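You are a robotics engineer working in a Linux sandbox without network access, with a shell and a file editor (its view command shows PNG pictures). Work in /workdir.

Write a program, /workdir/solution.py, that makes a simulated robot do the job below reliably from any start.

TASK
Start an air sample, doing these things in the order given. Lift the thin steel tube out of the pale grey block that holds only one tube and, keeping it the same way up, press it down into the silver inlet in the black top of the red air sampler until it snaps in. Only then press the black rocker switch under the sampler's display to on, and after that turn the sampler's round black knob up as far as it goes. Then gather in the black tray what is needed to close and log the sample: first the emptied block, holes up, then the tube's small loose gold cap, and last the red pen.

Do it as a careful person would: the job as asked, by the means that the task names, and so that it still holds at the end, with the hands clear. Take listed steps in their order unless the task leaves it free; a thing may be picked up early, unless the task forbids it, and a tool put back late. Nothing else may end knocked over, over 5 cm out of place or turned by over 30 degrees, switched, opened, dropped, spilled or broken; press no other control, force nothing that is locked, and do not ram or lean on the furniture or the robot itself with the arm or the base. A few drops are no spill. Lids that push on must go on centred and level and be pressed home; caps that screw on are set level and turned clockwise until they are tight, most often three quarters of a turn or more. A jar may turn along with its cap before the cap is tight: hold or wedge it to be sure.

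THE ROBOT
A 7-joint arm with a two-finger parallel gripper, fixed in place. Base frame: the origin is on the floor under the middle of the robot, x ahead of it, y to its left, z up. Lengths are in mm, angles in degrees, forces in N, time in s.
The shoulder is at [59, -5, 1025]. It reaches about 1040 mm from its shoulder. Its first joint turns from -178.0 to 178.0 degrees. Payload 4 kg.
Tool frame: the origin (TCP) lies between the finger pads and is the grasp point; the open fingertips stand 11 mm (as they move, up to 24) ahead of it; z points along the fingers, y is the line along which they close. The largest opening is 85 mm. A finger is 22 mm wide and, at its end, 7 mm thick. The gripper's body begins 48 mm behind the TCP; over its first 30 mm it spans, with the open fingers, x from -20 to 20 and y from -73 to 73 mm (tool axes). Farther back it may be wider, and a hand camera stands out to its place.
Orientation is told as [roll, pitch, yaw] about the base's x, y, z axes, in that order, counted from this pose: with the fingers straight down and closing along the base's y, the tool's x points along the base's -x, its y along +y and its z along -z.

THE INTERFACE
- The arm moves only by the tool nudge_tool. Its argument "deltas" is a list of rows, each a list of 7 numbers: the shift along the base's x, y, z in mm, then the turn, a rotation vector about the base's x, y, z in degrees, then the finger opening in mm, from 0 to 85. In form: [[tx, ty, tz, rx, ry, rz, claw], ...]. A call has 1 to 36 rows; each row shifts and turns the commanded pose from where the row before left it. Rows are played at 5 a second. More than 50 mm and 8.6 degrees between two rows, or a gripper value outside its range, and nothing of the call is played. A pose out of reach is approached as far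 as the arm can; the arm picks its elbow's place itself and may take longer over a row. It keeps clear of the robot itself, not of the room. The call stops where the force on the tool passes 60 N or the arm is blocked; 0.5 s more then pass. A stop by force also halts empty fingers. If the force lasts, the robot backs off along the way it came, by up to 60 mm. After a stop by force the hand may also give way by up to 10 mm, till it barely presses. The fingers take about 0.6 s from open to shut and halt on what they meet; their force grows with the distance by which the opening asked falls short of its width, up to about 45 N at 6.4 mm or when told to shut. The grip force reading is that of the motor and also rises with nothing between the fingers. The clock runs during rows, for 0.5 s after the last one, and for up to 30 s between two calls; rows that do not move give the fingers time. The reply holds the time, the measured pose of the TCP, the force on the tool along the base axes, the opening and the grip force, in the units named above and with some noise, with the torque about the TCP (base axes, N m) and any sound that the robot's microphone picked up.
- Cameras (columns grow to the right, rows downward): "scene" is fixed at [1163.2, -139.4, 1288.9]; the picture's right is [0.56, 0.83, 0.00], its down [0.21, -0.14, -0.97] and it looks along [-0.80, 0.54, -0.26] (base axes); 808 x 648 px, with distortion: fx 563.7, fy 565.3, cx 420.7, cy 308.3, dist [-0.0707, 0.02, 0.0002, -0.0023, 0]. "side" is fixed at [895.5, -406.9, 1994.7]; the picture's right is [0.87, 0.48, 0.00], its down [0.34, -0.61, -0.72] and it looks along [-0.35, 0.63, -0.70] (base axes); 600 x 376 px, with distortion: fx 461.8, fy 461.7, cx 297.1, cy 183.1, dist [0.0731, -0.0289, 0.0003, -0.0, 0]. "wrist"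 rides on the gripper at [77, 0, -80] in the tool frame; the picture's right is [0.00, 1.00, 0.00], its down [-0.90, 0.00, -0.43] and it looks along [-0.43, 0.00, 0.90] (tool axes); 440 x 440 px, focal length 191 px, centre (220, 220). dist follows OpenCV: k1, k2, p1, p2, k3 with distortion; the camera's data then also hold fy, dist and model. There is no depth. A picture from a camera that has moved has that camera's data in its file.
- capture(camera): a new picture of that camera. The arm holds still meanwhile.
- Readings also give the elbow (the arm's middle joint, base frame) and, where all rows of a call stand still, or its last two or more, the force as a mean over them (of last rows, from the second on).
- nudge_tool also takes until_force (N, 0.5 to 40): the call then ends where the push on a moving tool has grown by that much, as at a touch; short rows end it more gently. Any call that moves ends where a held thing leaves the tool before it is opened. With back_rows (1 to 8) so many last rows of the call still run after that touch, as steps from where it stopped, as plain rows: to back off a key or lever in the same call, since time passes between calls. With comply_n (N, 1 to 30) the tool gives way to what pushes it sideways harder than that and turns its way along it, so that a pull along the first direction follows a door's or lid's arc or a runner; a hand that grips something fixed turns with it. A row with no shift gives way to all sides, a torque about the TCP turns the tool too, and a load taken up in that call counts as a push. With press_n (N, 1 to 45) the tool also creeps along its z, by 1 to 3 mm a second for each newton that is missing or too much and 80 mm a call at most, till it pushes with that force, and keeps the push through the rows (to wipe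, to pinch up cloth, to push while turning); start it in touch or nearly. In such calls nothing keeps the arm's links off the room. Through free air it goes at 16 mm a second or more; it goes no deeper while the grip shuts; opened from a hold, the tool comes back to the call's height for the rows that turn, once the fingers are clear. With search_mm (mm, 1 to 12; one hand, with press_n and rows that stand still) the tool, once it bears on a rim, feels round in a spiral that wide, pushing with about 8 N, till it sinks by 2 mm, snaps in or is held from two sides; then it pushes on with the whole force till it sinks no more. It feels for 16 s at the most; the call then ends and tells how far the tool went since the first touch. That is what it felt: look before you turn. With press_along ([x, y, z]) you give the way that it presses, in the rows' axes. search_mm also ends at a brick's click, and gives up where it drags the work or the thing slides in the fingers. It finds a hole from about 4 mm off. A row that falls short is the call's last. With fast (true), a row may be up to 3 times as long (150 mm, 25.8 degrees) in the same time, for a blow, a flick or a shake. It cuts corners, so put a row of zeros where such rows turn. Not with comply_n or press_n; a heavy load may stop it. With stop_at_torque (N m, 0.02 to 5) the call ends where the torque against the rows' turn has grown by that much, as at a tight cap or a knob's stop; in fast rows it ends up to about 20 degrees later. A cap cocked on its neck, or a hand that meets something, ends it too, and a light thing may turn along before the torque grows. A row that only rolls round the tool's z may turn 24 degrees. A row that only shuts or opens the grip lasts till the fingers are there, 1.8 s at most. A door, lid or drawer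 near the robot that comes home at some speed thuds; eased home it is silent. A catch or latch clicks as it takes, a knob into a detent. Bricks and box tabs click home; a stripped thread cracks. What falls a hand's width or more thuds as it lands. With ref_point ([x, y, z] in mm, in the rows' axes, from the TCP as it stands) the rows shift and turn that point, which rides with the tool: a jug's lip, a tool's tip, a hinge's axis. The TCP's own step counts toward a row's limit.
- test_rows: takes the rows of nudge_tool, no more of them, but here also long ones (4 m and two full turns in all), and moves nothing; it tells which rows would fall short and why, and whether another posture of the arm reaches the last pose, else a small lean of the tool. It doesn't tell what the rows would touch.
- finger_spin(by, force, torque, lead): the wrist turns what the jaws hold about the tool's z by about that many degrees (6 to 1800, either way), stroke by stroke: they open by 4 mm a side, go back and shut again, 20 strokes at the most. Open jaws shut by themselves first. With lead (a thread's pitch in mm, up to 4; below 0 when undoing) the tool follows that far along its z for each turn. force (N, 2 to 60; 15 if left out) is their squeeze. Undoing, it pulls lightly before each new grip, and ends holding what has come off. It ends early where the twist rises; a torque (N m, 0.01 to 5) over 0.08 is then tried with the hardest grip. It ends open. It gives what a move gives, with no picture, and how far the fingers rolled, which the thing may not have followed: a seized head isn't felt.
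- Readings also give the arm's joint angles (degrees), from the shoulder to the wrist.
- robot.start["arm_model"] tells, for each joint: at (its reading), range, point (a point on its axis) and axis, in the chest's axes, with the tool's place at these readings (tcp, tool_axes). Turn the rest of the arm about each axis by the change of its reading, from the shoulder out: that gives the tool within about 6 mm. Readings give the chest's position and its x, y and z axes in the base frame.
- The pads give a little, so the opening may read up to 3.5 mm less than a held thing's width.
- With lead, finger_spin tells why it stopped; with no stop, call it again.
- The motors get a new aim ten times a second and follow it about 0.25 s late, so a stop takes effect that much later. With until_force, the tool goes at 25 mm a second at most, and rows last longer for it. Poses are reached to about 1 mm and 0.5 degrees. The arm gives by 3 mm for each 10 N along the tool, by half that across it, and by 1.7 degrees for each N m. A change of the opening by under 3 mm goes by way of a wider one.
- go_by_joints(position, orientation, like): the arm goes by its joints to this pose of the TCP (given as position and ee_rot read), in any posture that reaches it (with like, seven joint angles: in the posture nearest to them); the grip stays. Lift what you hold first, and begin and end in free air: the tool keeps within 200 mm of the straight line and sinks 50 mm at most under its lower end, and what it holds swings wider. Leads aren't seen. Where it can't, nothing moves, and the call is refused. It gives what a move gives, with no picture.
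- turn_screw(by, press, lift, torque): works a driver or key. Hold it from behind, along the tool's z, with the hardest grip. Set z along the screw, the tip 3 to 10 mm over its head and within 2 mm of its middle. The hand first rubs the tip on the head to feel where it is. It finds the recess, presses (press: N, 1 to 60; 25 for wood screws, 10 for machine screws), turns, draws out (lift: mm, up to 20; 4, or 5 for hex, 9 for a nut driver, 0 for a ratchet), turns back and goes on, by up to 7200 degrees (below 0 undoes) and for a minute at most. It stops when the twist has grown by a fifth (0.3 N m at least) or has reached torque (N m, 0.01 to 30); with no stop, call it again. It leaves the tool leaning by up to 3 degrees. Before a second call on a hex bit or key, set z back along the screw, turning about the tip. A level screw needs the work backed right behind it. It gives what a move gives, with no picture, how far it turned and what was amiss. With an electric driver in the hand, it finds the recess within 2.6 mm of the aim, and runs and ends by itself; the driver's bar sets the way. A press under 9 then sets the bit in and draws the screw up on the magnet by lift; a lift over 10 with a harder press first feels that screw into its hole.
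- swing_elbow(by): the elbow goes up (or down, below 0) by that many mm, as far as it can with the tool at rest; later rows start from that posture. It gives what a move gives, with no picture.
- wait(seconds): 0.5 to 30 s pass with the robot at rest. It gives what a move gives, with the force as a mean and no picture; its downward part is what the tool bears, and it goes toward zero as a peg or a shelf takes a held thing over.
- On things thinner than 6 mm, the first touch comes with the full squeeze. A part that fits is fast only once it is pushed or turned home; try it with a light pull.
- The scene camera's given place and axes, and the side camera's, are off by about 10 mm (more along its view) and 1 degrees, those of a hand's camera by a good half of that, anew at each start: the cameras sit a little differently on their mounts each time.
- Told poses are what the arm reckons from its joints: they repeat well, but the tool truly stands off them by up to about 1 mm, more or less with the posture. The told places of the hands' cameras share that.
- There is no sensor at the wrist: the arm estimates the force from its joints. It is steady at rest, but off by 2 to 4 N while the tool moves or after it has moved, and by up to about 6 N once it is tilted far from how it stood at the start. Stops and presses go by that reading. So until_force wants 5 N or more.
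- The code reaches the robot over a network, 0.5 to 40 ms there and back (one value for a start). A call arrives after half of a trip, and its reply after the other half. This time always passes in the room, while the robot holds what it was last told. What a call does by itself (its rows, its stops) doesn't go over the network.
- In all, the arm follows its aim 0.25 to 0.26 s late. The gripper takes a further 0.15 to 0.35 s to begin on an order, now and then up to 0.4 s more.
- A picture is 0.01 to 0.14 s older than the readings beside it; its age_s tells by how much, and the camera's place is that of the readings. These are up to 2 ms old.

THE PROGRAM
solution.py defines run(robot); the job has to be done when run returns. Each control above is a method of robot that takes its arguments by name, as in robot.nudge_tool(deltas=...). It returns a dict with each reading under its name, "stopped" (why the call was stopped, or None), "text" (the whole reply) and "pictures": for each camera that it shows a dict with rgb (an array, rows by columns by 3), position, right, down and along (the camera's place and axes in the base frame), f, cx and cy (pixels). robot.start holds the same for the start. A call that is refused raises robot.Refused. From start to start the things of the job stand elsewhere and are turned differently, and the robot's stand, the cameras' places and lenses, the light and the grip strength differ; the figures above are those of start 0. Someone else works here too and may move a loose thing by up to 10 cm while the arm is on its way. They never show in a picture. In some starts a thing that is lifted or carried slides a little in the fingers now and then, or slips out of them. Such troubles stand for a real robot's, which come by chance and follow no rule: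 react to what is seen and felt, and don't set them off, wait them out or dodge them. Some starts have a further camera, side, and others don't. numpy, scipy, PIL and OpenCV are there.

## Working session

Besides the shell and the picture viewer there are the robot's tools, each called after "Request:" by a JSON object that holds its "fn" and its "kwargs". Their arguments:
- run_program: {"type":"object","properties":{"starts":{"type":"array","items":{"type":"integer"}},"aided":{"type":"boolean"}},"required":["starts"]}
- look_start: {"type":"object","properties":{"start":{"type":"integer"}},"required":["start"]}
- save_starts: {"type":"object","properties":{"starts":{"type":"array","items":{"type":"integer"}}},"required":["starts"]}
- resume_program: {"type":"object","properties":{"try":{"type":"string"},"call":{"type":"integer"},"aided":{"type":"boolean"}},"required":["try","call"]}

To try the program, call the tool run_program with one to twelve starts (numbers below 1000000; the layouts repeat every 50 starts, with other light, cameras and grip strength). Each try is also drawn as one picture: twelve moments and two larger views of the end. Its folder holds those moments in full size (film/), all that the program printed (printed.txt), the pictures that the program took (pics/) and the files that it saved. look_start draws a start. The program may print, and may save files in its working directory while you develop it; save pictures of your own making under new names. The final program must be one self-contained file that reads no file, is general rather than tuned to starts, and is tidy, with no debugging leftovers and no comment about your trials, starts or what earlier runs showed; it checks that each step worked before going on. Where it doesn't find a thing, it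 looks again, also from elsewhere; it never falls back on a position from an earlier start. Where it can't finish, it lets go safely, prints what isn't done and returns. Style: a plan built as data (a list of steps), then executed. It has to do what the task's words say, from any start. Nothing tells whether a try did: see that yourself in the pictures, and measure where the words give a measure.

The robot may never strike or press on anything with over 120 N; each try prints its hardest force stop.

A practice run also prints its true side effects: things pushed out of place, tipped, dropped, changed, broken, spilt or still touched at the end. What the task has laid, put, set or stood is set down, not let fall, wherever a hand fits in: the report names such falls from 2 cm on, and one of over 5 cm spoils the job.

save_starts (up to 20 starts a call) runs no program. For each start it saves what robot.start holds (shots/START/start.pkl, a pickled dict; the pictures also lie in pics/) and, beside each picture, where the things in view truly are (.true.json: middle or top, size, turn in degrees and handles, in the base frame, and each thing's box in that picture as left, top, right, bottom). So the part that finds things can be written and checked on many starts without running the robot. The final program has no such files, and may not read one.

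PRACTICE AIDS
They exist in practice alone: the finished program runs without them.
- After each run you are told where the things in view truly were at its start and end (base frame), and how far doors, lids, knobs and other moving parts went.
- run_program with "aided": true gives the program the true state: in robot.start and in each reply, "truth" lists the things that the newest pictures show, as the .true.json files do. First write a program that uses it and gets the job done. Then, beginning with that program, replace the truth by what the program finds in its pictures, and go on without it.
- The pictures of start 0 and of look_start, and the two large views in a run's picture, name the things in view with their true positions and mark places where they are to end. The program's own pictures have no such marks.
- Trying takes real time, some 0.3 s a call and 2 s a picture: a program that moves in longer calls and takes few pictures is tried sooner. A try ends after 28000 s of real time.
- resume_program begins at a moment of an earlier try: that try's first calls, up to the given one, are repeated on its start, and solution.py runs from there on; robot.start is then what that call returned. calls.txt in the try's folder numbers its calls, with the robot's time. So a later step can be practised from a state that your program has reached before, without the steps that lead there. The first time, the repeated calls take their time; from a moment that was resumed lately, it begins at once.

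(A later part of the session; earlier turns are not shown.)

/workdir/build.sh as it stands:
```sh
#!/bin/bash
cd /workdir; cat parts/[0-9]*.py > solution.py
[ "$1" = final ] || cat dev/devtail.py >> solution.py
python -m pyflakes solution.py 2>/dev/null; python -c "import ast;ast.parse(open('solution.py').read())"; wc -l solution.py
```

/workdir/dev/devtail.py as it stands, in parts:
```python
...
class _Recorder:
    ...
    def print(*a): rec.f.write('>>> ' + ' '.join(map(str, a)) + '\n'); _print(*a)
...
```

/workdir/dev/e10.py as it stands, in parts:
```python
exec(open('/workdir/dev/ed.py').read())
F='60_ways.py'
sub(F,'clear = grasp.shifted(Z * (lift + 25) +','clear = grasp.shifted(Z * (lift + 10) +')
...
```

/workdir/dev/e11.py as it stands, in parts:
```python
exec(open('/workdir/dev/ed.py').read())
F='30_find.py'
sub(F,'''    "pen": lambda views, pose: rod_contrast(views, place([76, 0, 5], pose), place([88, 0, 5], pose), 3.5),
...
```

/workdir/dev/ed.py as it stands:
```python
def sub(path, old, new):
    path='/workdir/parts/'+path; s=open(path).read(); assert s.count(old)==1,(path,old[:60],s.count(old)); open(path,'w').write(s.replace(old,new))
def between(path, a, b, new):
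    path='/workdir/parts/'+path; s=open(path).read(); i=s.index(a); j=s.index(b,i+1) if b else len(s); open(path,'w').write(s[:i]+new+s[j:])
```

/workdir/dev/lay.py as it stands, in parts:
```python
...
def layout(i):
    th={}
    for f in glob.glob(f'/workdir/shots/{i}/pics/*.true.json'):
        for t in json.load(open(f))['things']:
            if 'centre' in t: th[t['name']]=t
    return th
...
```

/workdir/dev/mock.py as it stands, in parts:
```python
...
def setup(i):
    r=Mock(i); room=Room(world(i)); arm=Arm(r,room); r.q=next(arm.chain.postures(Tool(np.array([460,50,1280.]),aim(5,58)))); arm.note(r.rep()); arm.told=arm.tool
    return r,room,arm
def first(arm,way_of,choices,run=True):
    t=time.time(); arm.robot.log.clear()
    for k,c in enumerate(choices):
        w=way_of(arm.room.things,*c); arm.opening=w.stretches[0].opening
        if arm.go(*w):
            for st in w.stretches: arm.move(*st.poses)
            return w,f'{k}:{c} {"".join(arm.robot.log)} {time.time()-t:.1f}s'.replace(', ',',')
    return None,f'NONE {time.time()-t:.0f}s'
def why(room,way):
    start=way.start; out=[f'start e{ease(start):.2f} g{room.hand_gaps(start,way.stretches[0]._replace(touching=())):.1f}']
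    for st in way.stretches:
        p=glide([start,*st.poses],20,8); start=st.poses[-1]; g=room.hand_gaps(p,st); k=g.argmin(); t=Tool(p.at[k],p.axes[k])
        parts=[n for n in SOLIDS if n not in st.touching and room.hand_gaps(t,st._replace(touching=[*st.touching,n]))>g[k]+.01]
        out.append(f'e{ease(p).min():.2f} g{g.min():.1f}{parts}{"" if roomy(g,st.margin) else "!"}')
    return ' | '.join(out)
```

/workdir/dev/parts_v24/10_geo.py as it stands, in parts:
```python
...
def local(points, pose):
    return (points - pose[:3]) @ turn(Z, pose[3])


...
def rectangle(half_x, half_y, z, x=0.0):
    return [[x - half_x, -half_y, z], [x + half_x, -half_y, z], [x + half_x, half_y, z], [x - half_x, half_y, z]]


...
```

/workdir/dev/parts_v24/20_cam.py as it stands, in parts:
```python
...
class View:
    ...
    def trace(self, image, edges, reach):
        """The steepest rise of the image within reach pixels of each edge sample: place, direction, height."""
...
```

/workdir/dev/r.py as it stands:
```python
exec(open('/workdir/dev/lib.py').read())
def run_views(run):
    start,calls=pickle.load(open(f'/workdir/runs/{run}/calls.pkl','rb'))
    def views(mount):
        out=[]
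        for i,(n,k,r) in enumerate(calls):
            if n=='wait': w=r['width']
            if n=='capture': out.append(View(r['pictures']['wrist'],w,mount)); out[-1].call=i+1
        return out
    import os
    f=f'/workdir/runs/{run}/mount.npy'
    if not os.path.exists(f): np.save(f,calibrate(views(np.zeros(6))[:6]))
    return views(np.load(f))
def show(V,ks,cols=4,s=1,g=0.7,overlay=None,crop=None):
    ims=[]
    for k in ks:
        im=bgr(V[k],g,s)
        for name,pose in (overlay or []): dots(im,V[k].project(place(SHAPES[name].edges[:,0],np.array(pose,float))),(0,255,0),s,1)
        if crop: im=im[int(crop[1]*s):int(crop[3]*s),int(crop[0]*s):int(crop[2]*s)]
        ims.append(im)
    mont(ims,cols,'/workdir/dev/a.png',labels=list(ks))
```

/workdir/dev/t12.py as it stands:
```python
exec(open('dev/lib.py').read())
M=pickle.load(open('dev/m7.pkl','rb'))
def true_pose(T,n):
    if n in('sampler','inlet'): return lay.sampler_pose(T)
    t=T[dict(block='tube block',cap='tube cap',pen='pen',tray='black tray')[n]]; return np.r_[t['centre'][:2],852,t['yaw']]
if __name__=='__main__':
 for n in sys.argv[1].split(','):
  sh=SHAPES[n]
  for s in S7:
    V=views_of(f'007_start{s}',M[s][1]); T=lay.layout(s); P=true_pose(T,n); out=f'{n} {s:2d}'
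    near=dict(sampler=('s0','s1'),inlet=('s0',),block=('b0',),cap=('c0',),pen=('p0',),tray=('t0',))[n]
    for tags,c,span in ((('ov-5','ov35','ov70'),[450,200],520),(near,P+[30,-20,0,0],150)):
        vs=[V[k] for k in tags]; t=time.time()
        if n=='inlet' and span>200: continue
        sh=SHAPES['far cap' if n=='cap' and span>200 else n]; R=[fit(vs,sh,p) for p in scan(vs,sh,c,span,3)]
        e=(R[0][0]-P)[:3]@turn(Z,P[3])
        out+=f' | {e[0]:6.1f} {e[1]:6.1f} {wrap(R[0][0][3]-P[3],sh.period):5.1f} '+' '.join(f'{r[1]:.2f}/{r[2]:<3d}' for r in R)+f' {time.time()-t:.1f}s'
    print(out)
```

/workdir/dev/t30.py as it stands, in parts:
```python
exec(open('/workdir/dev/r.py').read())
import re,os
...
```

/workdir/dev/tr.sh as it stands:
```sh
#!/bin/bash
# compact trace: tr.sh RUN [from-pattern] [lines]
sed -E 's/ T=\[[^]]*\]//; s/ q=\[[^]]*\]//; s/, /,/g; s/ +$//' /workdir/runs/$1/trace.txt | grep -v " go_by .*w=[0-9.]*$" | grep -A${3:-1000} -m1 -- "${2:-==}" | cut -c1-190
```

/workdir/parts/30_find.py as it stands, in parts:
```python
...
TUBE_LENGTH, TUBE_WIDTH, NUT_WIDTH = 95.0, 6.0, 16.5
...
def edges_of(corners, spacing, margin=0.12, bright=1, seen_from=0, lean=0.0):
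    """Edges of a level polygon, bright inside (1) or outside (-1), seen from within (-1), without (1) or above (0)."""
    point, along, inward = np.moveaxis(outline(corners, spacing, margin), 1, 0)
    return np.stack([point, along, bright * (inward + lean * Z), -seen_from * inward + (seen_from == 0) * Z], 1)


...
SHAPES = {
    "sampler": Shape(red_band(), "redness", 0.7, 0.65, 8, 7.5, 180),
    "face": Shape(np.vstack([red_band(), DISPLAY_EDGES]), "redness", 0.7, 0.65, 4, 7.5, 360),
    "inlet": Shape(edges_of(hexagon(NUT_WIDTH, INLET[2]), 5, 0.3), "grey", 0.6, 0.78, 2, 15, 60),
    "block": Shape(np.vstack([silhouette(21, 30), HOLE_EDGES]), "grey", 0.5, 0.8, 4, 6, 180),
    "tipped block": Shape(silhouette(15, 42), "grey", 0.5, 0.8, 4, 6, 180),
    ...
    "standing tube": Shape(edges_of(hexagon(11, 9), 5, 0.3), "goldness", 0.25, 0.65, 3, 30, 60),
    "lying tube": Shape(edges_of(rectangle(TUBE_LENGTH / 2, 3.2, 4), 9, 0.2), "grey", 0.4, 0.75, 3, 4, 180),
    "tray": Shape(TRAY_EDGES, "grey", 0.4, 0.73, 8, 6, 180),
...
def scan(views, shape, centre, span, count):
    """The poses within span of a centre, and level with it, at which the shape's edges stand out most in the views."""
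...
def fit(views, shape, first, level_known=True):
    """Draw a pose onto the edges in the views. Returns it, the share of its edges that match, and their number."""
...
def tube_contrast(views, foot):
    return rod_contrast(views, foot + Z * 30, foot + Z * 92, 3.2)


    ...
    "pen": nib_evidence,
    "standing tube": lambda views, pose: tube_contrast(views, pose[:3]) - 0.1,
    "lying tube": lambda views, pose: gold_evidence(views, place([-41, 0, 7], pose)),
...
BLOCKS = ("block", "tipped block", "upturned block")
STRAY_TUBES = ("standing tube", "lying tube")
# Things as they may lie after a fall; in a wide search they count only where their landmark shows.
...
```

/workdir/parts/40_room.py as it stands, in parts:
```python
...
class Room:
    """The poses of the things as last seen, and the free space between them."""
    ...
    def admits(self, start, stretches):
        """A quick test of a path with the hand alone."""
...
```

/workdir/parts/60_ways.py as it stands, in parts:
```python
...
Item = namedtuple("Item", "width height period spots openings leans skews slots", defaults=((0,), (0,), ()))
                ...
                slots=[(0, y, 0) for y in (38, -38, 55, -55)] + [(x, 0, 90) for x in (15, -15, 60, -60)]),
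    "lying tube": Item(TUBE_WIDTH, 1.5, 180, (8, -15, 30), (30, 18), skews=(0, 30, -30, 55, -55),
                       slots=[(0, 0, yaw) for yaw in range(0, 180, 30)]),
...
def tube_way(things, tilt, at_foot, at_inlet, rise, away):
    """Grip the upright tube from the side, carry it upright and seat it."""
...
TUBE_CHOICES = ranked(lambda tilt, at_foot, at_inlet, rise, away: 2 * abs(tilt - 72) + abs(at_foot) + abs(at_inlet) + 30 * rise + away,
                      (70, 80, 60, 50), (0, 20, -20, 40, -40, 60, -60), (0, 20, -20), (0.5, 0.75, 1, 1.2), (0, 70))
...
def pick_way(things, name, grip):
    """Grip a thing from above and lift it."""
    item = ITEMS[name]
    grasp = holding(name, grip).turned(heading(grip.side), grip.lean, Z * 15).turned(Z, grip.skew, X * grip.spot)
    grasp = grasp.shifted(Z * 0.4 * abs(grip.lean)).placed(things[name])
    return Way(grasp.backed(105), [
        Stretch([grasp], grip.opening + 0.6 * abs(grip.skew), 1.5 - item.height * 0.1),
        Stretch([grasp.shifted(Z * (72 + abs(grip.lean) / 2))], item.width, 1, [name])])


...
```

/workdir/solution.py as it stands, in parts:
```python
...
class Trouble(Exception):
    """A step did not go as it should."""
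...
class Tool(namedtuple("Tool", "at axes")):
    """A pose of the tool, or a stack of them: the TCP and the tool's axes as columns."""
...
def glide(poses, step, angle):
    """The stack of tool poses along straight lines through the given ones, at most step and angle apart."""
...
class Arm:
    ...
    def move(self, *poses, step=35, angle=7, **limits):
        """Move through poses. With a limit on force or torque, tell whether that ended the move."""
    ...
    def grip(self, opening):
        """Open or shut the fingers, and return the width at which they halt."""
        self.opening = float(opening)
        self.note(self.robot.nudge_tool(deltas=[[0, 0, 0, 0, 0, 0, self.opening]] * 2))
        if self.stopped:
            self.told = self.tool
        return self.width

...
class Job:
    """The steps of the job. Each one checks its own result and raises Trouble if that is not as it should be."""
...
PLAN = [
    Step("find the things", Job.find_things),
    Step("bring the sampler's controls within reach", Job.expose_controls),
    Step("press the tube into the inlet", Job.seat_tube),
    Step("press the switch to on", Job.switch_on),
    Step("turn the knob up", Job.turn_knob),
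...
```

View /workdir/dev/a.png

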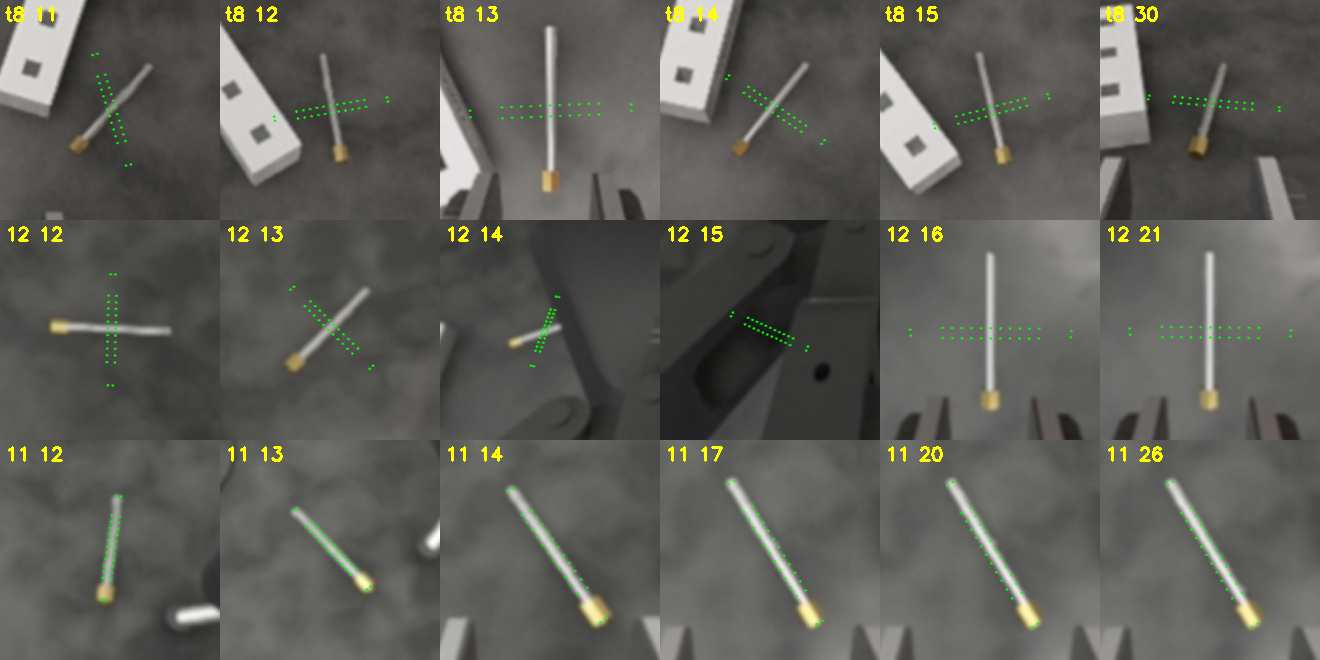

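```bash
cd /workdir; cat > dev/e12.py <<'E'
exec(open('/workdir/dev/ed.py').read())
F='30_find.py'
sub(F,'rectangle(TUBE_LENGTH / 2, 3.2, 4), 9, 0.2), "grey", 0.4, 0.75, 3, 4, 180)','rectangle(TUBE_LENGTH / 2, 2.2, 5), 9, 0.2), "grey", 0.4, 0.75, 3, 4, 180)')
sub(F,'lambda views, pose: tube_contrast(views, pose[:3]) - 0.1,','lambda views, pose: sorted([0, *(tube_contrast([view], pose[:3]) for view in views)])[-2] - 0.1,')
sub(F,'STRAY_TUBES = ("standing tube", "lying tube")','STRAY_TUBES = ("lying tube", "standing tube")')
F='60_ways.py'
sub(F,'Item(TUBE_WIDTH, 1.5, 180','Item(TUBE_WIDTH, 0.3, 180')
sub(F,'1.5 - item.height * 0.1)','min(1.5 - item.height * 0.1, item.height - 0.5))')
E
python dev/e12.py; cat > dev/t27.py <<'E'
exec(open('/workdir/dev/r.py').read())
for run,p,ks in (('025_start8',[131,764,852,75],range(9,31)),('025_start12',[258,640,852,9],range(10,27)),('025_start11',[305.5,804.2,852,79],range(15,27)),('023_start9',[142.6,751.5,852,122],range(10,24))):
    V=run_views(run); p=np.array(p,float)
    for hw in (1.8,2.2,2.6):
        sh=SHAPES['lying tube']._replace(edges=edges_of(rectangle(47.5,hw,5),9,0.2)); out=''
        for k in ks:
            f=fit([V[k]],sh,next(scan([V[k]],sh,p,12,1)))
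            if f[2]>6: e=local(f[0][:3],p); out+=f' {f[1]:.2f}({e[0]:.0f},{e[1]:.0f})'
        print(run,hw,out)
E
python dev/t27.py
```

```text
025_start8 1.8  1.00(1,0) 1.00(1,-0) 1.00(1,-0) 1.00(1,-1) 0.96(0,0) 1.00(1,-0) 1.00(1,-1) 1.00(0,0) 1.00(1,-0) 1.00(1,-1) 0.96(1,0) 1.00(1,-0) 1.00(1,-0) 0.96(1,-0) 1.00(2,-0) 1.00(1,-0) 1.00(1,0) 1.00(2,-0) 1.00(1,-0) 0.69(-9,1) 1.00(3,-1)
025_start8 2.2  1.00(1,0) 1.00(1,-0) 1.00(2,-0) 1.00(2,-1) 0.96(0,0) 1.00(1,-0) 1.00(1,-1) 1.00(0,-0) 1.00(1,-0) 1.00(1,-1) 0.96(1,-0) 1.00(2,-0) 1.00(1,-0) 0.96(1,-1) 1.00(1,-0) 1.00(1,-0) 1.00(1,-0) 1.00(1,-0) 1.00(1,-0) 0.69(-9,1) 1.00(3,-1)
025_start8 2.6  1.00(1,-0) 1.00(1,-0) 1.00(1,-0) 1.00(2,-1) 0.85(0,0) 1.00(1,-0) 1.00(1,-1) 0.54(1,-1) 1.00(1,-0) 1.00(1,-1) 0.58(0,-1) 1.00(2,-0) 1.00(1,-1) 0.50(1,-1) 1.00(1,-0) 1.00(1,-0) 0.58(1,1) 1.00(1,-0) 1.00(1,-1) 0.77(-12,1) 1.00(3,-1)
025_start12 1.8  1.00(0,-1) 1.00(-1,1) 1.00(-1,-1) 1.00(-1,1) 0.73(-4,-3) 0.92(-1,0) 0.96(-2,0) 1.00(-1,-0) 0.69(-4,-3) 0.92(-1,0) 0.92(-2,-0) 1.00(-1,1) 0.77(-3,-3) 0.92(-1,0)
025_start12 2.2  1.00(0,-0) 1.00(-1,1) 1.00(-1,-1) 1.00(-1,0) 0.85(-4,-1) 0.92(-1,0) 0.96(-2,0) 1.00(-1,0) 0.85(-4,-2) 0.92(-1,0) 1.00(-0,-0) 1.00(-1,0) 0.85(-3,-1) 0.92(-1,0)
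025_start12 2.6  1.00(0,-0) 1.00(-1,1) 1.00(-1,-1) 1.00(-1,0) 0.85(-4,-1) 0.92(-1,1) 0.96(-2,0) 1.00(-1,0) 0.85(-4,-2) 0.92(-1,0) 1.00(-0,-0) 1.00(-1,0) 0.85(-3,-1) 0.92(-1,1)
025_start11 1.8  0.96(2,-0) 1.00(1,0) 1.00(0,-1) 1.00(2,-1) 1.00(1,0) 1.00(0,-1) 1.00(2,-0) 1.00(1,0) 1.00(0,-1) 0.96(2,-0) 1.00(1,0) 1.00(0,-1)
025_start11 2.2  1.00(2,-1) 1.00(1,-0) 0.96(0,-1) 1.00(2,-1) 1.00(0,-1) 1.00(0,-1) 1.00(2,-1) 1.00(1,-0) 1.00(0,-1) 1.00(1,-0) 1.00(1,-0) 1.00(0,-1)
025_start11 2.6  1.00(2,-1) 1.00(1,-0) 1.00(1,-1) 1.00(2,-1) 1.00(1,-1) 1.00(0,-1) 1.00(2,-1) 1.00(1,-0) 1.00(0,-1) 1.00(1,-0) 1.00(0,-0) 1.00(0,-1)
023_start9 1.8  1.00(-0,0) 1.00(-2,1) 1.00(-0,1) 1.00(-1,1) 1.00(-0,1) 1.00(-1,1) 1.00(0,1) 1.00(-1,1) 1.00(-0,1) 1.00(-0,0) 1.00(0,1) 0.89(15,1) 1.00(1,1) 1.00(-1,0)
023_start9 2.2  1.00(-0,0) 1.00(-2,1) 1.00(0,1) 1.00(-1,1) 1.00(-0,1) 1.00(-1,1) 1.00(0,1) 1.00(-1,1) 1.00(-0,1) 1.00(-0,1) 1.00(0,1) 0.89(15,1) 1.00(1,1) 1.00(-1,1)
023_start9 2.6  1.00(-0,0) 1.00(-2,1) 1.00(-0,1) 1.00(-1,1) 1.00(-0,1) 0.88(15,1) 1.00(0,1) 1.00(-1,1) 1.00(-0,1) 0.88(15,1) 1.00(0,1) 0.88(15,1) 1.00(1,1) 0.88(13,1)
```

```bash
cd /workdir; cat > dev/x3.py <<'E'


# deliberate drop of the tube, at a share of its way that depends on the layout
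_carry = Job.carry
def _dropping(job, name, lift, onward):
    if name != "tube" or "dropped" in job.__dict__: return _carry(job, name, lift, onward)
    job.dropped = True; arm = job.arm
    key = min(SHARES, key=lambda k: np.hypot(*(job.things["tray"][:2] - k)))
    job.load = name; job.way_back = [arm.told]
    arm.move(*lift, step=10)
    path = glide([arm.told, *onward], 15, 7); k = max(1, int((len(path.at) - 1) * SHARES[key]))
    arm.move(*[Tool(a, b) for a, b in zip(path.at[1:k + 1], path.axes[1:k + 1])]); job.robot.wait(seconds=1); arm.grip(arm.width + 4); arm.grip(0)
    raise Trouble("DROPPED ON PURPOSE")
Job.carry = _dropping
del PLAN[3:]
E
python - <<'E' >> /workdir/dev/x3.py
import sys; sys.path.insert(0,'/workdir/dev'); import lay
S={8:0.4,12:0.35,11:0.94,1:0.95,2:0.5,18:1.0,19:0.55,20:0.92}
print('SHARES = {'+', '.join(f'{tuple(float(x) for x in lay.layout(i)["black tray"]["centre"][:2])}: {s}' for i,s in S.items())+'}')
E
tail -1 dev/x3.py; ./build.sh; cat dev/x3.py >> solution.py
```

```text
SHARES = {(490.0, 269.0): 0.4, (571.0, 141.0): 0.35, (477.0, 243.0): 0.94, (544.0, 247.0): 0.95, (558.0, 83.0): 0.5, (573.0, 40.0): 1.0, (482.0, 120.0): 0.55, (421.0, 187.0): 0.92}
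1586 solution.py
```

Request:
{"fn": "run_program", "kwargs": {"starts": [8,12,11,1,2,18,19,20], "aided": true}}

```text
start 8: the program ran to its end; ended at 276 s after 166 calls; force stops 0; side effects: sampler knob was not taken as far as it goes; picture: runs/026_start8/film.png
truly, at the start (base frame, mm): air sampler middle [383.0, 676.0, 1025.0], turned 27.0 degrees; sampler switch middle [380.0, 571.0, 1026.0], turned to -11.0 degrees (shut -11.0, open 11.0); flow knob middle [462.0, 610.0, 1026.0], turned to -0.0 degrees (shut 0.0, open 180.0); tube block middle [59.0, 800.0, 867.0], turned 97.0 degrees; black tray top [490.0, 269.0, 854.0], turned 158.0 degrees; tube cap middle [226.0, 552.0, 858.0], turned -45.0 degrees; pen middle [228.0, 482.0, 857.0], turned -45.0 degrees; black tray middle [490.0, 269.0, 877.0], turned 158.0 degrees
truly, at the end (base frame, mm): air sampler middle [383.0, 676.0, 1025.0], turned 27.0 degrees; sampler switch middle [380.0, 571.0, 1026.0], turned to -11.0 degrees (shut -11.0, open 11.0); flow knob middle [462.0, 610.0, 1026.0], turned to 0.0 degrees (shut 0.0, open 180.0); tube block middle [59.0, 800.0, 867.0], turned 97.0 degrees; black tray top [490.0, 269.0, 854.0], turned 158.0 degrees; tube cap middle [226.0, 552.0, 858.0], turned -45.0 degrees; pen middle [228.0, 482.0, 857.0], turned -45.0 degrees; sorbent tube middle [390.0, 662.0, 1246.0], turned 95.0 degrees
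truly, parts that move: sampler switch turns from -11 (shut) to 11 (open) degrees: -11 at the start, -11 to -11 on the way, -11 at the end; flow knob turns from 0 (shut) to 180 (open) degrees: -0 at the start, -0 to -0 on the way, 0 at the end
press the tube into the inlet: DROPPED ON PURPOSE
The job is done.

start 12: the program ran to its end; ended at 428 s after 254 calls; force stops 0; side effects: sampler knob was not taken as far as it goes; picture: runs/026_start12/film.png
truly, at the start (base frame, mm): air sampler middle [478.0, 572.0, 1025.0], turned 19.0 degrees; sampler switch middle [460.0, 470.0, 1026.0], turned to -11.0 degrees (shut -11.0, open 11.0); flow knob middle [546.0, 496.0, 1026.0], turned to -0.0 degrees (shut 0.0, open 180.0); tube block middle [99.0, 607.0, 867.0], turned -104.0 degrees; black tray top [571.0, 141.0, 854.0], turned -58.0 degrees; tube cap middle [262.0, 445.0, 858.0], turned -45.0 degrees; pen middle [339.0, 334.0, 857.0], turned -172.0 degrees; black tray middle [571.0, 141.0, 877.0], turned -58.0 degrees
truly, at the end (base frame, mm): air sampler middle [478.0, 572.0, 1025.0], turned 19.0 degrees; sampler switch middle [460.0, 470.0, 1026.0], turned to -11.0 degrees (shut -11.0, open 11.0); flow knob middle [546.0, 496.0, 1026.0], turned to 0.0 degrees (shut 0.0, open 180.0); tube block middle [99.0, 607.0, 867.0], turned -104.0 degrees; black tray top [571.0, 141.0, 854.0], turned -58.0 degrees; tube cap middle [262.0, 445.0, 858.0], turned -45.0 degrees; pen middle [339.0, 334.0, 857.0], turned -172.0 degrees; sorbent tube middle [483.0, 558.0, 1246.0], turned -132.0 degrees
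truly, parts that move: sampler switch turns from -11 (shut) to 11 (open) degrees: -11 at the start, -11 to -11 on the way, -11 at the end; flow knob turns from 0 (shut) to 180 (open) degrees: -0 at the start, -0 to -0 on the way, 0 at the end
press the tube into the inlet: DROPPED ON PURPOSE
press the tube into the inlet: stopped in row 3: the held thing left the tool; the commanded pose is now the measured one
press the tube into the inlet: stopped in row 3: the held thing left the tool; the commanded pose is now the measured one
press the tube into the inlet: stopped in row 3: the held thing left the tool; the commanded pose is now the measured one
The job is done.

start 11: the program ran to its end; ended at 209 s after 125 calls; force stops 0; side effects: sampler knob was not taken as far as it goes; picture: runs/026_start11/film.png
truly, at the start (base frame, mm): air sampler middle [463.0, 768.0, 1025.0], turned -18.0 degrees; sampler switch middle [387.0, 697.0, 1026.0], turned to -11.0 degrees (shut -11.0, open 11.0); flow knob middle [472.0, 666.0, 1026.0], turned to -0.0 degrees (shut 0.0, open 180.0); tube block middle [169.0, 672.0, 867.0], turned -105.0 degrees; black tray top [477.0, 243.0, 854.0], turned -56.0 degrees; tube cap middle [262.0, 516.0, 858.0], turned -45.0 degrees; pen middle [339.0, 373.0, 857.0], turned -132.0 degrees; black tray middle [477.0, 243.0, 877.0], turned -56.0 degrees
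truly, at the end (base frame, mm): air sampler middle [463.0, 768.0, 1025.0], turned -18.0 degrees; sampler switch middle [387.0, 697.0, 1026.0], turned to -11.0 degrees (shut -11.0, open 11.0); flow knob middle [472.0, 666.0, 1026.0], turned to 0.0 degrees (shut 0.0, open 180.0); tube block middle [169.0, 672.0, 867.0], turned -105.0 degrees; black tray top [477.0, 243.0, 854.0], turned -56.0 degrees; tube cap middle [262.0, 516.0, 858.0], turned -45.0 degrees; pen middle [339.0, 373.0, 857.0], turned -132.0 degrees; sorbent tube middle [416.0, 748.0, 1237.0], turned -137.0 degrees
truly, parts that move: sampler switch turns from -11 (shut) to 11 (open) degrees: -11 at the start, -11 to -11 on the way, -11 at the end; flow knob turns from 0 (shut) to 180 (open) degrees: -0 at the start, -0 to -0 on the way, 0 at the end; record drawer slides from 0 (shut) to 360 (open) mm: 0 at the start, 0 to 0 on the way, 0 at the end; sample drawer slides from 0 (shut) to 360 (open) mm: 0 at the start, 0 to 0 on the way, 0 at the end; safety drawer slides from 0 (shut) to 360 (open) mm: 0 at the start, 0 to 0 on the way, 0 at the end
press the tube into the inlet: DROPPED ON PURPOSE
press the tube into the inlet: no way is open to the arm
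press the tube into the inlet: no way is open to the arm
press the tube into the inlet: no way is open to the arm
press the tube into the inlet: no way is open to the arm
press the tube into the inlet: no way is open to the arm
press the tube into the inlet: no way is open to the arm
press the tube into the inlet: no way is open to the arm
Not done: press the tube into the inlet

start 1: the program ran to its end; ended at 356 s after 207 calls; force stops 0; side effects: air sampler was pushed out of place; sampler knob was not taken as far as it goes; picture: runs/026_start1/film.png
truly, at the start (base frame, mm): air sampler middle [523.0, 645.0, 1025.0], turned -161.0 degrees; sampler switch middle [541.0, 748.0, 1026.0], turned to -11.0 degrees (shut -11.0, open 11.0); flow knob middle [455.0, 721.0, 1026.0], turned to -0.0 degrees (shut 0.0, open 180.0); tube block middle [175.0, 687.0, 867.0], turned 21.0 degrees; black tray top [544.0, 247.0, 854.0], turned -45.0 degrees; tube cap middle [297.0, 481.0, 858.0], turned -45.0 degrees; pen middle [416.0, 482.0, 857.0], turned 121.0 degrees; black tray middle [544.0, 247.0, 877.0], turned -45.0 degrees
truly, at the end (base frame, mm): air sampler middle [543.0, 647.0, 1025.0], turned -122.0 degrees; sampler switch middle [493.0, 738.0, 1026.0], turned to -11.0 degrees (shut -11.0, open 11.0); flow knob middle [443.0, 664.0, 1026.0], turned to 0.0 degrees (shut 0.0, open 180.0); tube block middle [175.0, 687.0, 867.0], turned 21.0 degrees; black tray top [544.0, 247.0, 854.0], turned -45.0 degrees; tube cap middle [297.0, 481.0, 858.0], turned -45.0 degrees; pen middle [416.0, 482.0, 857.0], turned 121.0 degrees; sorbent tube middle [530.0, 655.0, 1246.0], turned -16.0 degrees
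truly, parts that move: sampler switch turns from -11 (shut) to 11 (open) degrees: -11 at the start, -11 to -11 on the way, -11 at the end; flow knob turns from 0 (shut) to 180 (open) degrees: -0 at the start, -0 to -0 on the way, 0 at the end
press the tube into the inlet: DROPPED ON PURPOSE
The job is done.

start 2: the program ran to its end; ended at 198 s after 122 calls; force stops 0; side effects: sampler knob was not taken as far as it goes; picture: runs/026_start2/film.png
truly, at the start (base frame, mm): air sampler middle [475.0, 678.0, 1025.0], turned 20.0 degrees; sampler switch middle [460.0, 575.0, 1026.0], turned to -11.0 degrees (shut -11.0, open 11.0); flow knob middle [545.0, 604.0, 1026.0], turned to -0.0 degrees (shut 0.0, open 180.0); tube block middle [55.0, 700.0, 867.0], turned -146.0 degrees; black tray top [558.0, 83.0, 854.0], turned 138.0 degrees; tube cap middle [226.0, 481.0, 858.0], turned -45.0 degrees; pen middle [344.0, 441.0, 857.0], turned -39.0 degrees; black tray middle [558.0, 83.0, 877.0], turned 138.0 degrees
truly, at the end (base frame, mm): air sampler middle [475.0, 678.0, 1025.0], turned 20.0 degrees; sampler switch middle [460.0, 575.0, 1026.0], turned to -11.0 degrees (shut -11.0, open 11.0); flow knob middle [545.0, 604.0, 1026.0], turned to 0.0 degrees (shut 0.0, open 180.0); tube block middle [54.0, 700.0, 867.0], turned -146.0 degrees; black tray top [558.0, 83.0, 854.0], turned 138.0 degrees; tube cap middle [226.0, 481.0, 858.0], turned -45.0 degrees; pen middle [344.0, 441.0, 857.0], turned -39.0 degrees; sorbent tube middle [480.0, 664.0, 1246.0], turned -167.0 degrees
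truly, parts that move: sampler switch turns from -11 (shut) to 11 (open) degrees: -11 at the start, -11 to -11 on the way, -11 at the end; flow knob turns from 0 (shut) to 180 (open) degrees: -0 at the start, -0 to -0 on the way, 0 at the end; record drawer slides from 0 (shut) to 360 (open) mm: 0 at the start, 0 to 0 on the way, 0 at the end
press the tube into the inlet: DROPPED ON PURPOSE
The job is done.

start 18: the program ran to its end; ended at 1235 s after 732 calls; force stops 2, the hardest at 68 N; side effects: tube block tipped; air sampler tipped; tube block on the floor; air sampler on the floor; air sampler was pushed out of place; sorbent tube is still touched; picture: runs/026_start18/film.png
truly, at the start (base frame, mm): air sampler middle [357.0, 556.0, 1025.0], turned -140.0 degrees; sampler switch middle [337.0, 658.0, 1026.0], turned to -11.0 degrees (shut -11.0, open 11.0); flow knob middle [266.0, 603.0, 1026.0], turned to -0.0 degrees (shut 0.0, open 180.0); tube block middle [6.0, 559.0, 867.0], turned -58.0 degrees; black tray top [573.0, 40.0, 854.0], turned 106.0 degrees; tube cap middle [226.0, 410.0, 858.0], turned -45.0 degrees; pen middle [319.0, 207.0, 857.0], turned 16.0 degrees; black tray middle [573.0, 40.0, 877.0], turned 106.0 degrees
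truly, at the end (base frame, mm): air sampler middle [-426.0, 252.0, 69.0], turned -106.0 degrees; sampler switch middle [-403.0, 298.0, 160.0], turned to -11.0 degrees (shut -11.0, open 11.0); flow knob middle [-428.0, 211.0, 163.0], turned to 44.0 degrees (shut 0.0, open 180.0); tube block middle [-33.0, 416.0, 15.0], turned -40.0 degrees; black tray top [573.0, 40.0, 854.0], turned 106.0 degrees; pen middle [319.0, 207.0, 857.0], turned 16.0 degrees; sorbent tube middle [-25.0, 612.0, 919.0], turned -45.0 degrees; sample drawer middle [-37.0, 733.0, 719.0], slid to 0.0 (shut 0.0, open 360.0); sampling probe middle [40.0, 964.0, 869.0], turned -45.0 degrees; record drawer middle [281.0, 415.0, 719.0], slid to 0.0 (shut 0.0, open 360.0); probe line middle [216.0, 904.0, 857.0]
truly, parts that move: sampler switch turns from -11 (shut) to 11 (open) degrees: -11 at the start, -11 to -11 on the way, -11 at the end; flow knob turns from 0 (shut) to 180 (open) degrees: -0 at the start, -0 to 44 on the way, 44 at the end; record drawer slides from 0 (shut) to 360 (open) mm: 0 at the start, 0 to 0 on the way, 0 at the end; sample drawer slides from 0 (shut) to 360 (open) mm: 0 at the start, 0 to 0 on the way, 0 at the end; lab balance tare button slides from 0 (shut) to 2 (open) mm: -0 at the start, -0 to -0 on the way, -0 at the end; safety drawer slides from 0 (shut) to 360 (open) mm: 0 at the start, 0 to 0 on the way, 0 at the end; lab balance side door slides from 0 (shut) to 108 (open) mm: 0 at the start, 0 to 0 on the way, 0 at the end
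press the tube into the inlet: DROPPED ON PURPOSE
letting go: stopped in row 9: the force on the tool passed its limit at 68 N (the readings are from after the stop); the commanded pose is now the measured one
letting go: stopped in row 6: the force on the tool passed its limit at 60 N (the readings are from after the stop); the commanded pose is now the measured one
letting go: the tube found nothing to rest on
press the tube into the inlet: not found: block
letting go: the tube found nothing to rest on
letting go: the tube found nothing to rest on
letting go: the tube found nothing to rest on
press the tube into the inlet: not found: block
letting go: the tube found nothing to rest on
letting go: the tube found nothing to rest on
letting go: the tube found nothing to rest on
press the tube into the inlet: not found: block
letting go: the tube found nothing to rest on
letting go: the tube found nothing to rest on
letting go: the tube found nothing to rest on
press the tube into the inlet: not found: block
letting go: the tube found nothing to rest on
letting go: the tube found nothing to rest on
letting go: the tube found nothing to rest on
press the tube into the inlet: not found: block
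letting go: the tube found nothing to rest on
letting go: the tube found nothing to rest on
letting go: the tube found nothing to rest on
press the tube into the inlet: not found: block
letting go: the tube found nothing to rest on
letting go: the tube found nothing to rest on
letting go: the tube found nothing to rest on
press the tube into the inlet: not found: block
letting go: the tube found nothing to rest on
letting go: the tube found nothing to rest on
letting go: the tube found nothing to rest on
Not done: press the tube into the inlet

start 19: the program ran to its end; ended at 1654 s after 954 calls; force stops 0; side effects: sorbent tube tipped; sorbent tube on the floor; sampler knob was not taken as far as it goes; picture: runs/026_start19/film.png
truly, at the start (base frame, mm): air sampler middle [339.0, 631.0, 1025.0], turned 62.0 degrees; sampler switch middle [395.0, 544.0, 1026.0], turned to -11.0 degrees (shut -11.0, open 11.0); flow knob middle [440.0, 621.0, 1026.0], turned to -0.0 degrees (shut 0.0, open 180.0); tube block middle [69.0, 566.0, 867.0], turned -109.0 degrees; black tray top [482.0, 120.0, 854.0], turned -65.0 degrees; tube cap middle [191.0, 445.0, 858.0], turned -45.0 degrees; pen middle [346.0, 298.0, 857.0], turned 86.0 degrees; black tray middle [482.0, 120.0, 877.0], turned -65.0 degrees; beaker of silica gel middle [863.0, 99.0, 899.0], turned -45.0 degrees; petri dish middle [552.0, 354.0, 859.0], turned -45.0 degrees
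truly, at the end (base frame, mm): air sampler middle [339.0, 631.0, 1025.0], turned 62.0 degrees; sampler switch middle [395.0, 544.0, 1026.0], turned to -11.0 degrees (shut -11.0, open 11.0); flow knob middle [440.0, 621.0, 1026.0], turned to -0.0 degrees (shut 0.0, open 180.0); tube block middle [69.0, 566.0, 867.0], turned -109.0 degrees; black tray top [482.0, 120.0, 854.0], turned -65.0 degrees; tube cap middle [191.0, 445.0, 858.0], turned -45.0 degrees; pen middle [346.0, 298.0, 857.0], turned 86.0 degrees
truly, parts that move: sampler switch turns from -11 (shut) to 11 (open) degrees: -11 at the start, -11 to -11 on the way, -11 at the end; flow knob turns from 0 (shut) to 180 (open) degrees: -0 at the start, -0 to -0 on the way, -0 at the end; lab balance tare button slides from 0 (shut) to 2 (open) mm: -0 at the start, -0 to -0 on the way, -0 at the end; lab balance side door slides from 0 (shut) to 108 (open) mm: 0 at the start, 0 to 0 on the way, 0 at the end
press the tube into the inlet: DROPPED ON PURPOSE
press the tube into the inlet: stopped in row 33: the held thing left the tool; the commanded pose is now the measured one
press the tube into the inlet: not found: lying tube
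press the tube into the inlet: not found: lying tube
press the tube into the inlet: not found: lying tube
press the tube into the inlet: not found: lying tube
press the tube into the inlet: not found: lying tube
press the tube into the inlet: not found: lying tube
Not done: press the tube into the inlet

start 20: the program ran to its end; ended at 1664 s after 1034 calls; force stops 0; side effects: sorbent tube tipped; sorbent tube on the floor; sampler knob was not taken as far as it goes; picture: runs/026_start20/film.png
truly, at the start (base frame, mm): air sampler middle [360.0, 638.0, 1025.0], turned 39.0 degrees; sampler switch middle [379.0, 535.0, 1026.0], turned to -11.0 degrees (shut -11.0, open 11.0); flow knob middle [451.0, 590.0, 1026.0], turned to -0.0 degrees (shut 0.0, open 180.0); tube block middle [40.0, 643.0, 867.0], turned 39.0 degrees; black tray top [421.0, 187.0, 854.0], turned -132.0 degrees; tube cap middle [156.0, 481.0, 858.0], turned -45.0 degrees; pen middle [242.0, 402.0, 857.0], turned 30.0 degrees; black tray middle [421.0, 187.0, 877.0], turned -132.0 degrees; beaker of silica gel middle [827.0, 134.0, 899.0], turned -45.0 degrees; lab balance tare button middle [772.0, 305.0, 913.0], slid to -0.0 (shut 0.0, open 2.0); petri dish middle [516.0, 389.0, 859.0], turned -45.0 degrees
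truly, at the end (base frame, mm): air sampler middle [360.0, 638.0, 1025.0], turned 39.0 degrees; sampler switch middle [379.0, 535.0, 1026.0], turned to -11.0 degrees (shut -11.0, open 11.0); flow knob middle [451.0, 590.0, 1026.0], turned to 0.0 degrees (shut 0.0, open 180.0); tube block middle [40.0, 643.0, 867.0], turned 39.0 degrees; black tray top [421.0, 187.0, 854.0], turned -132.0 degrees; tube cap middle [156.0, 481.0, 858.0], turned -45.0 degrees; pen middle [242.0, 402.0, 857.0], turned 30.0 degrees
truly, parts that move: sampler switch turns from -11 (shut) to 11 (open) degrees: -11 at the start, -11 to -11 on the way, -11 at the end; flow knob turns from 0 (shut) to 180 (open) degrees: -0 at the start, -0 to -0 on the way, 0 at the end; lab balance tare button slides from 0 (shut) to 2 (open) mm: -0 at the start, -0 to -0 on the way, -0 at the end; lab balance side door slides from 0 (shut) to 108 (open) mm: 0 at the start, 0 to 0 on the way, 0 at the end
press the tube into the inlet: DROPPED ON PURPOSE
letting go: stopped in row 5: the held thing left the tool; the commanded pose is now the measured one
press the tube into the inlet: not found: standing tube
press the tube into the inlet: not found: standing tube
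press the tube into the inlet: not found: standing tube
press the tube into the inlet: not found: standing tube
press the tube into the inlet: not found: standing tube
press the tube into the inlet: not found: standing tube
press the tube into the inlet: not found: standing tube
Not done: press the tube into the inlet
```

```bash
cd /workdir; for r in 026_start12 026_start19; do echo "## $r"; dev/tr.sh $r "DROPPED" 135 | grep -A9 -E "^--" | grep -v '^--$' | cut -c1-170| head -48; done; echo "## 18"; dev/tr.sh 026_start18 "tube_way" 14;  echo "## 20"; dev/tr.sh 026_start20 "tube_way" 14
```

```text
## 026_start12
-- lying_tube_way (102,25,0.6,0)
130 picture 16
131 nudge 21 t=230.1 p=[234.0,688.4,879.0] F=[-1.8,1.4,-0.9] w=26.0
133 picture 17
134 nudge 2 t=232.7 p=[233.8,688.6,880.6] F=[-2.4,0.9,1.0] w=6.0
135 nudge 8 t=233.7 p=[233.5,688.2,888.8] F=[-1.5,-1.0,0.5] w=0.0  stopped in row 3: the held thing left the tool; the commanded pose is now the measured one
>>> press the tube into the inlet: stopped in row 3: the held thing left the tool; the commanded pose is now the measured one
136 nudge 2 t=234.6 p=[233.2,687.8,887.9] F=[-0.8,-0.8,-0.3] w=0.0
137 nudge 2 t=235.9 p=[233.2,687.8,887.9] F=[-1.0,-0.6,-0.2] w=14.0
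138 nudge 6 t=237.8 p=[225.7,677.2,956.9] F=[-1.3,0.0,-0.7] w=14.0
-- lying_tube_way (102,25,0.6,0)
166 picture 22
167 nudge 21 t=286.9 p=[233.3,688.6,878.4] F=[-0.6,-0.1,0.8] w=26.0
169 picture 23
170 nudge 2 t=289.3 p=[233.1,688.7,880.1] F=[-1.4,-0.6,1.8] w=6.0
171 nudge 8 t=290.4 p=[233.1,688.4,890.1] F=[-1.8,-0.8,-0.1] w=0.0  stopped in row 3: the held thing left the tool; the commanded pose is now the measured one
>>> press the tube into the inlet: stopped in row 3: the held thing left the tool; the commanded pose is now the measured one
172 nudge 2 t=291.4 p=[233.0,687.9,890.4] F=[-1.4,0.0,0.4] w=0.0
173 nudge 2 t=292.7 p=[233.0,687.9,890.4] F=[-1.6,0.1,0.1] w=14.0
174 nudge 6 t=294.4 p=[226.0,677.1,959.0] F=[-0.9,-0.6,-1.1] w=14.0
-- lying_tube_way (102,25,0.6,0)
204 picture 28
205 nudge 21 t=345.3 p=[232.7,689.7,879.3] F=[-2.0,0.1,1.4] w=26.0
207 picture 29
208 nudge 2 t=347.7 p=[232.7,689.6,880.7] F=[-1.6,-1.0,2.1] w=5.6
209 nudge 8 t=348.8 p=[232.6,688.8,890.5] F=[-0.8,0.8,-0.2] w=0.0  stopped in row 3: the held thing left the tool; the commanded pose is now the measured one
>>> press the tube into the inlet: stopped in row 3: the held thing left the tool; the commanded pose is now the measured one
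210 nudge 2 t=349.7 p=[232.3,687.8,889.1] F=[-1.4,-0.6,-1.1] w=0.0
211 nudge 2 t=351.0 p=[232.3,687.8,889.1] F=[-1.5,-0.5,-1.0] w=14.0
212 nudge 6 t=352.8 p=[225.0,676.8,958.4] F=[-1.1,1.0,-1.5] w=14.0
-- lying_tube_way (102,25,0.6,0)
240 picture 34
241 nudge 21 t=404.7 p=[228.1,690.0,878.8] F=[-0.5,-0.6,1.9] w=26.0
243 picture 35
244 nudge 2 t=407.3 p=[227.7,690.5,879.2] F=[-0.1,-1.1,0.9] w=6.4
245 nudge 8 t=409.4 p=[227.9,690.1,949.5] F=[-1.7,0.1,-0.6] w=6.4
246 nudge 25 t=415.7 p=[479.2,537.4,1289.7] F=[-1.2,-1.1,-1.6] w=6.4
248 picture 36
249 nudge 1 t=417.6 p=[478.9,537.2,1279.6] F=[-2.5,0.4,-1.3] w=6.4
250 nudge 27 t=422.8 p=[477.8,537.1,1256.8] F=[-2.0,0.5,0.3] w=6.4 ['heard: snap'] stopped in row 23: the force on the tool changed by as much as was asked; the commanded
## 026_start19
-- lying_tube_way (86,0,0.6,80)
117 picture 16
118 nudge 22 t=209.4 p=[194.9,529.1,877.0] F=[-0.5,-0.2,3.0] w=26.0
120 picture 17
121 nudge 2 t=212.1 p=[195.0,529.1,877.4] F=[-1.5,-0.4,3.2] w=6.4
122 nudge 8 t=214.2 p=[194.8,528.5,947.7] F=[0.0,-0.8,1.2] w=6.4
123 nudge 36 t=221.3 p=[174.9,521.5,1187.1] F=[1.8,-0.8,-0.5] w=0.0 ['heard: thud,thud,thud'] stopped in row 33: the held thing left the tool; the commanded pose is now t
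>>> press the tube into the inlet: stopped in row 33: the held thing left the tool; the commanded pose is now the measured one
124 nudge 2 t=222.3 p=[175.6,521.4,1186.3] F=[3.8,-1.8,-1.5] w=0.0
125 nudge 2 t=223.8 p=[175.6,521.4,1186.3] F=[3.4,-1.0,-1.7] w=14.0
## 18
-- tube_way (70,20,20,0.5,0)
89 picture 12
90 nudge 22 t=149.6 p=[-13.1,591.4,923.4] F=[-0.1,-0.1,1.6] w=40.3
92 picture 13
93 nudge 2 t=152.2 p=[-12.6,591.4,923.2] F=[-0.3,0.5,1.8] w=5.9
94 nudge 5 t=153.9 p=[-12.9,591.2,969.1] F=[-1.5,0.1,0.6] w=5.9
95 nudge 36 t=161.7 p=[283.5,569.5,1301.5] F=[-2.0,1.4,2.4] w=5.9
96 nudge 4 t=163.2 p=[342.5,565.6,1298.1] F=[-1.4,0.8,2.2] w=5.9
98 nudge 2 t=166.1 p=[342.0,565.5,1298.4] F=[-1.3,0.9,2.3] w=10.1
99 nudge 2 t=167.5 p=[343.0,565.1,1298.6] F=[-1.2,0.6,3.4] w=5.9 ['heard: snap']
>>> press the tube into the inlet: DROPPED ON PURPOSE
100 nudge 2 t=168.4 p=[342.9,565.1,1298.6] F=[-0.4,0.6,3.4] w=5.9
101 nudge 20 t=170.6 p=[206.5,583.4,1231.1] F=[-1.1,6.4,2.9] w=10.1  stopped in row 9: the force on the tool passed its limit at 68 N (the readings are from after the stop); the c
>>> letting go: stopped in row 9: the force on the tool passed its limit at 68 N (the readings are from after the stop); the commanded pose is now the measured one
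102 nudge 2 t=171.5 p=[205.9,581.2,1233.8] F=[-4.0,0.4,5.4] w=5.9 ['heard: pop']
## 20
-- tube_way (60,0,0,0.5,0)
60 picture 8
61 nudge 22 t=107.7 p=[7.2,614.2,924.2] F=[1.3,-1.0,-0.2] w=40.3
63 picture 9
64 nudge 2 t=110.2 p=[7.3,614.0,924.2] F=[1.4,-0.4,-0.4] w=6.0
65 nudge 5 t=111.7 p=[7.3,613.8,969.9] F=[1.5,-1.7,-1.0] w=6.0
66 nudge 36 t=119.6 p=[298.8,621.5,1299.9] F=[2.6,-1.6,-1.4] w=6.0
67 nudge 1 t=120.3 p=[311.6,622.2,1300.1] F=[3.5,-1.4,-1.0] w=6.0
69 nudge 2 t=123.1 p=[312.3,621.8,1299.7] F=[3.1,-1.2,-2.2] w=9.9
70 nudge 2 t=124.4 p=[312.2,621.8,1299.6] F=[3.1,-1.2,-2.1] w=6.0
>>> press the tube into the inlet: DROPPED ON PURPOSE
71 nudge 2 t=125.3 p=[312.2,621.8,1299.6] F=[3.0,-1.2,-2.2] w=6.0
72 nudge 19 t=126.7 p=[265.6,620.2,1236.6] F=[1.9,1.3,-1.6] w=0.0 ['heard: thud,thud'] stopped in row 5: the held thing left the tool; the commanded pose is now the measured one
>>> letting go: stopped in row 5: the held thing left the tool; the commanded pose is now the measured one
73 nudge 2 t=127.6 p=[267.8,619.6,1237.1] F=[2.6,-0.8,-1.7] w=0.0 ['heard: thud']
```

```bash
cd /workdir; grep "tube=" runs/026_start11/trace.txt | tail -1; cat > dev/t27.py <<'E'
exec(open('/workdir/dev/mock.py').read())
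import re
l=[l for l in open('/workdir/runs/026_start11/trace.txt') if l.startswith('   ')][-1]
th={k.strip():np.array(eval(v)) for k,v in re.findall(r'([a-z ]+)=(\[[^]]*\])',l)}
room=Room(th,['tube','seated tube'])
print(local(th['standing tube'][:3],th['sampler']))
for c in TUBE_CHOICES[:2]: print(c,why(room,tube_way(room.things,*c)))
r,_,arm=setup(11); arm.room=room
print(sum(room.admits(*tube_way(room.things,*c)) for c in TUBE_CHOICES), first(arm,tube_way,TUBE_CHOICES)[1])
E
python dev/t27.py; dev/tr.sh 026_start11 DROPPED 30
```

```text
   sampler=[458.9, 754.0, 851.5, 341.9] tray=[475.7, 242.4, 852.0, 123.5] cap=[262.3, 515.9, 852.0, 35.4] pen=[354.5, 387.6, 852.0, 227.1] block=[169.3, 672.5, 852.0, 75.0] lying tube=[399.9, 790.8, 1191.5, 107.7]
>>> press the tube into the inlet: DROPPED ON PURPOSE
66 nudge 2 t=111.2 p=[413.9,743.6,1303.1] F=[-2.9,-1.3,-0.5] w=0.0
67 nudge 2 t=112.5 p=[413.9,743.6,1303.1] F=[-2.9,-1.1,-0.7] w=14.0
72 picture 10
75 go_by_joints REFUSED it found no way there; nothing moved
83 go_by_joints REFUSED it found no way there; nothing moved
93 picture 11
95 nudge 10 t=159.7 p=[412.7,611.5,1039.9] F=[-1.3,0.6,-0.6] w=14.0
97 picture 12
99 nudge 8 t=162.8 p=[311.8,660.3,1040.6] F=[0.1,-0.6,0.5] w=14.0
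101 picture 13
108 picture 14
116 picture 15
121 picture 16
123 nudge 9 t=208.5 p=[454.5,664.1,1260.5] F=[-1.9,-1.1,1.4] w=14.0
125 picture 17
>>> press the tube into the inlet: no way is open to the arm
>>> press the tube into the inlet: no way is open to the arm
>>> press the tube into the inlet: no way is open to the arm
>>> press the tube into the inlet: no way is open to the arm
>>> press the tube into the inlet: no way is open to the arm
>>> press the tube into the inlet: no way is open to the arm
>>> press the tube into the inlet: no way is open to the arm
   sampler=[458.9,754.0,851.5,341.9] tray=[475.7,242.4,852.0,123.5] cap=[262.3,515.9,852.0,35.4] pen=[354.5,387.6,852.0,227.1] block=[169.3,672.5,852.0,75.0] lying tube=[399.9,790.8,1191.5,1
>>> Not done: press the tube into the inletTraceback (most recent call last):
  File "/workdir/dev/t27.py", line 6, in <module>
    print(local(th['standing tube'][:3],th['sampler']))
                ~~^^^^^^^^^^^^^^^^^
KeyError: 'standing tube'
```

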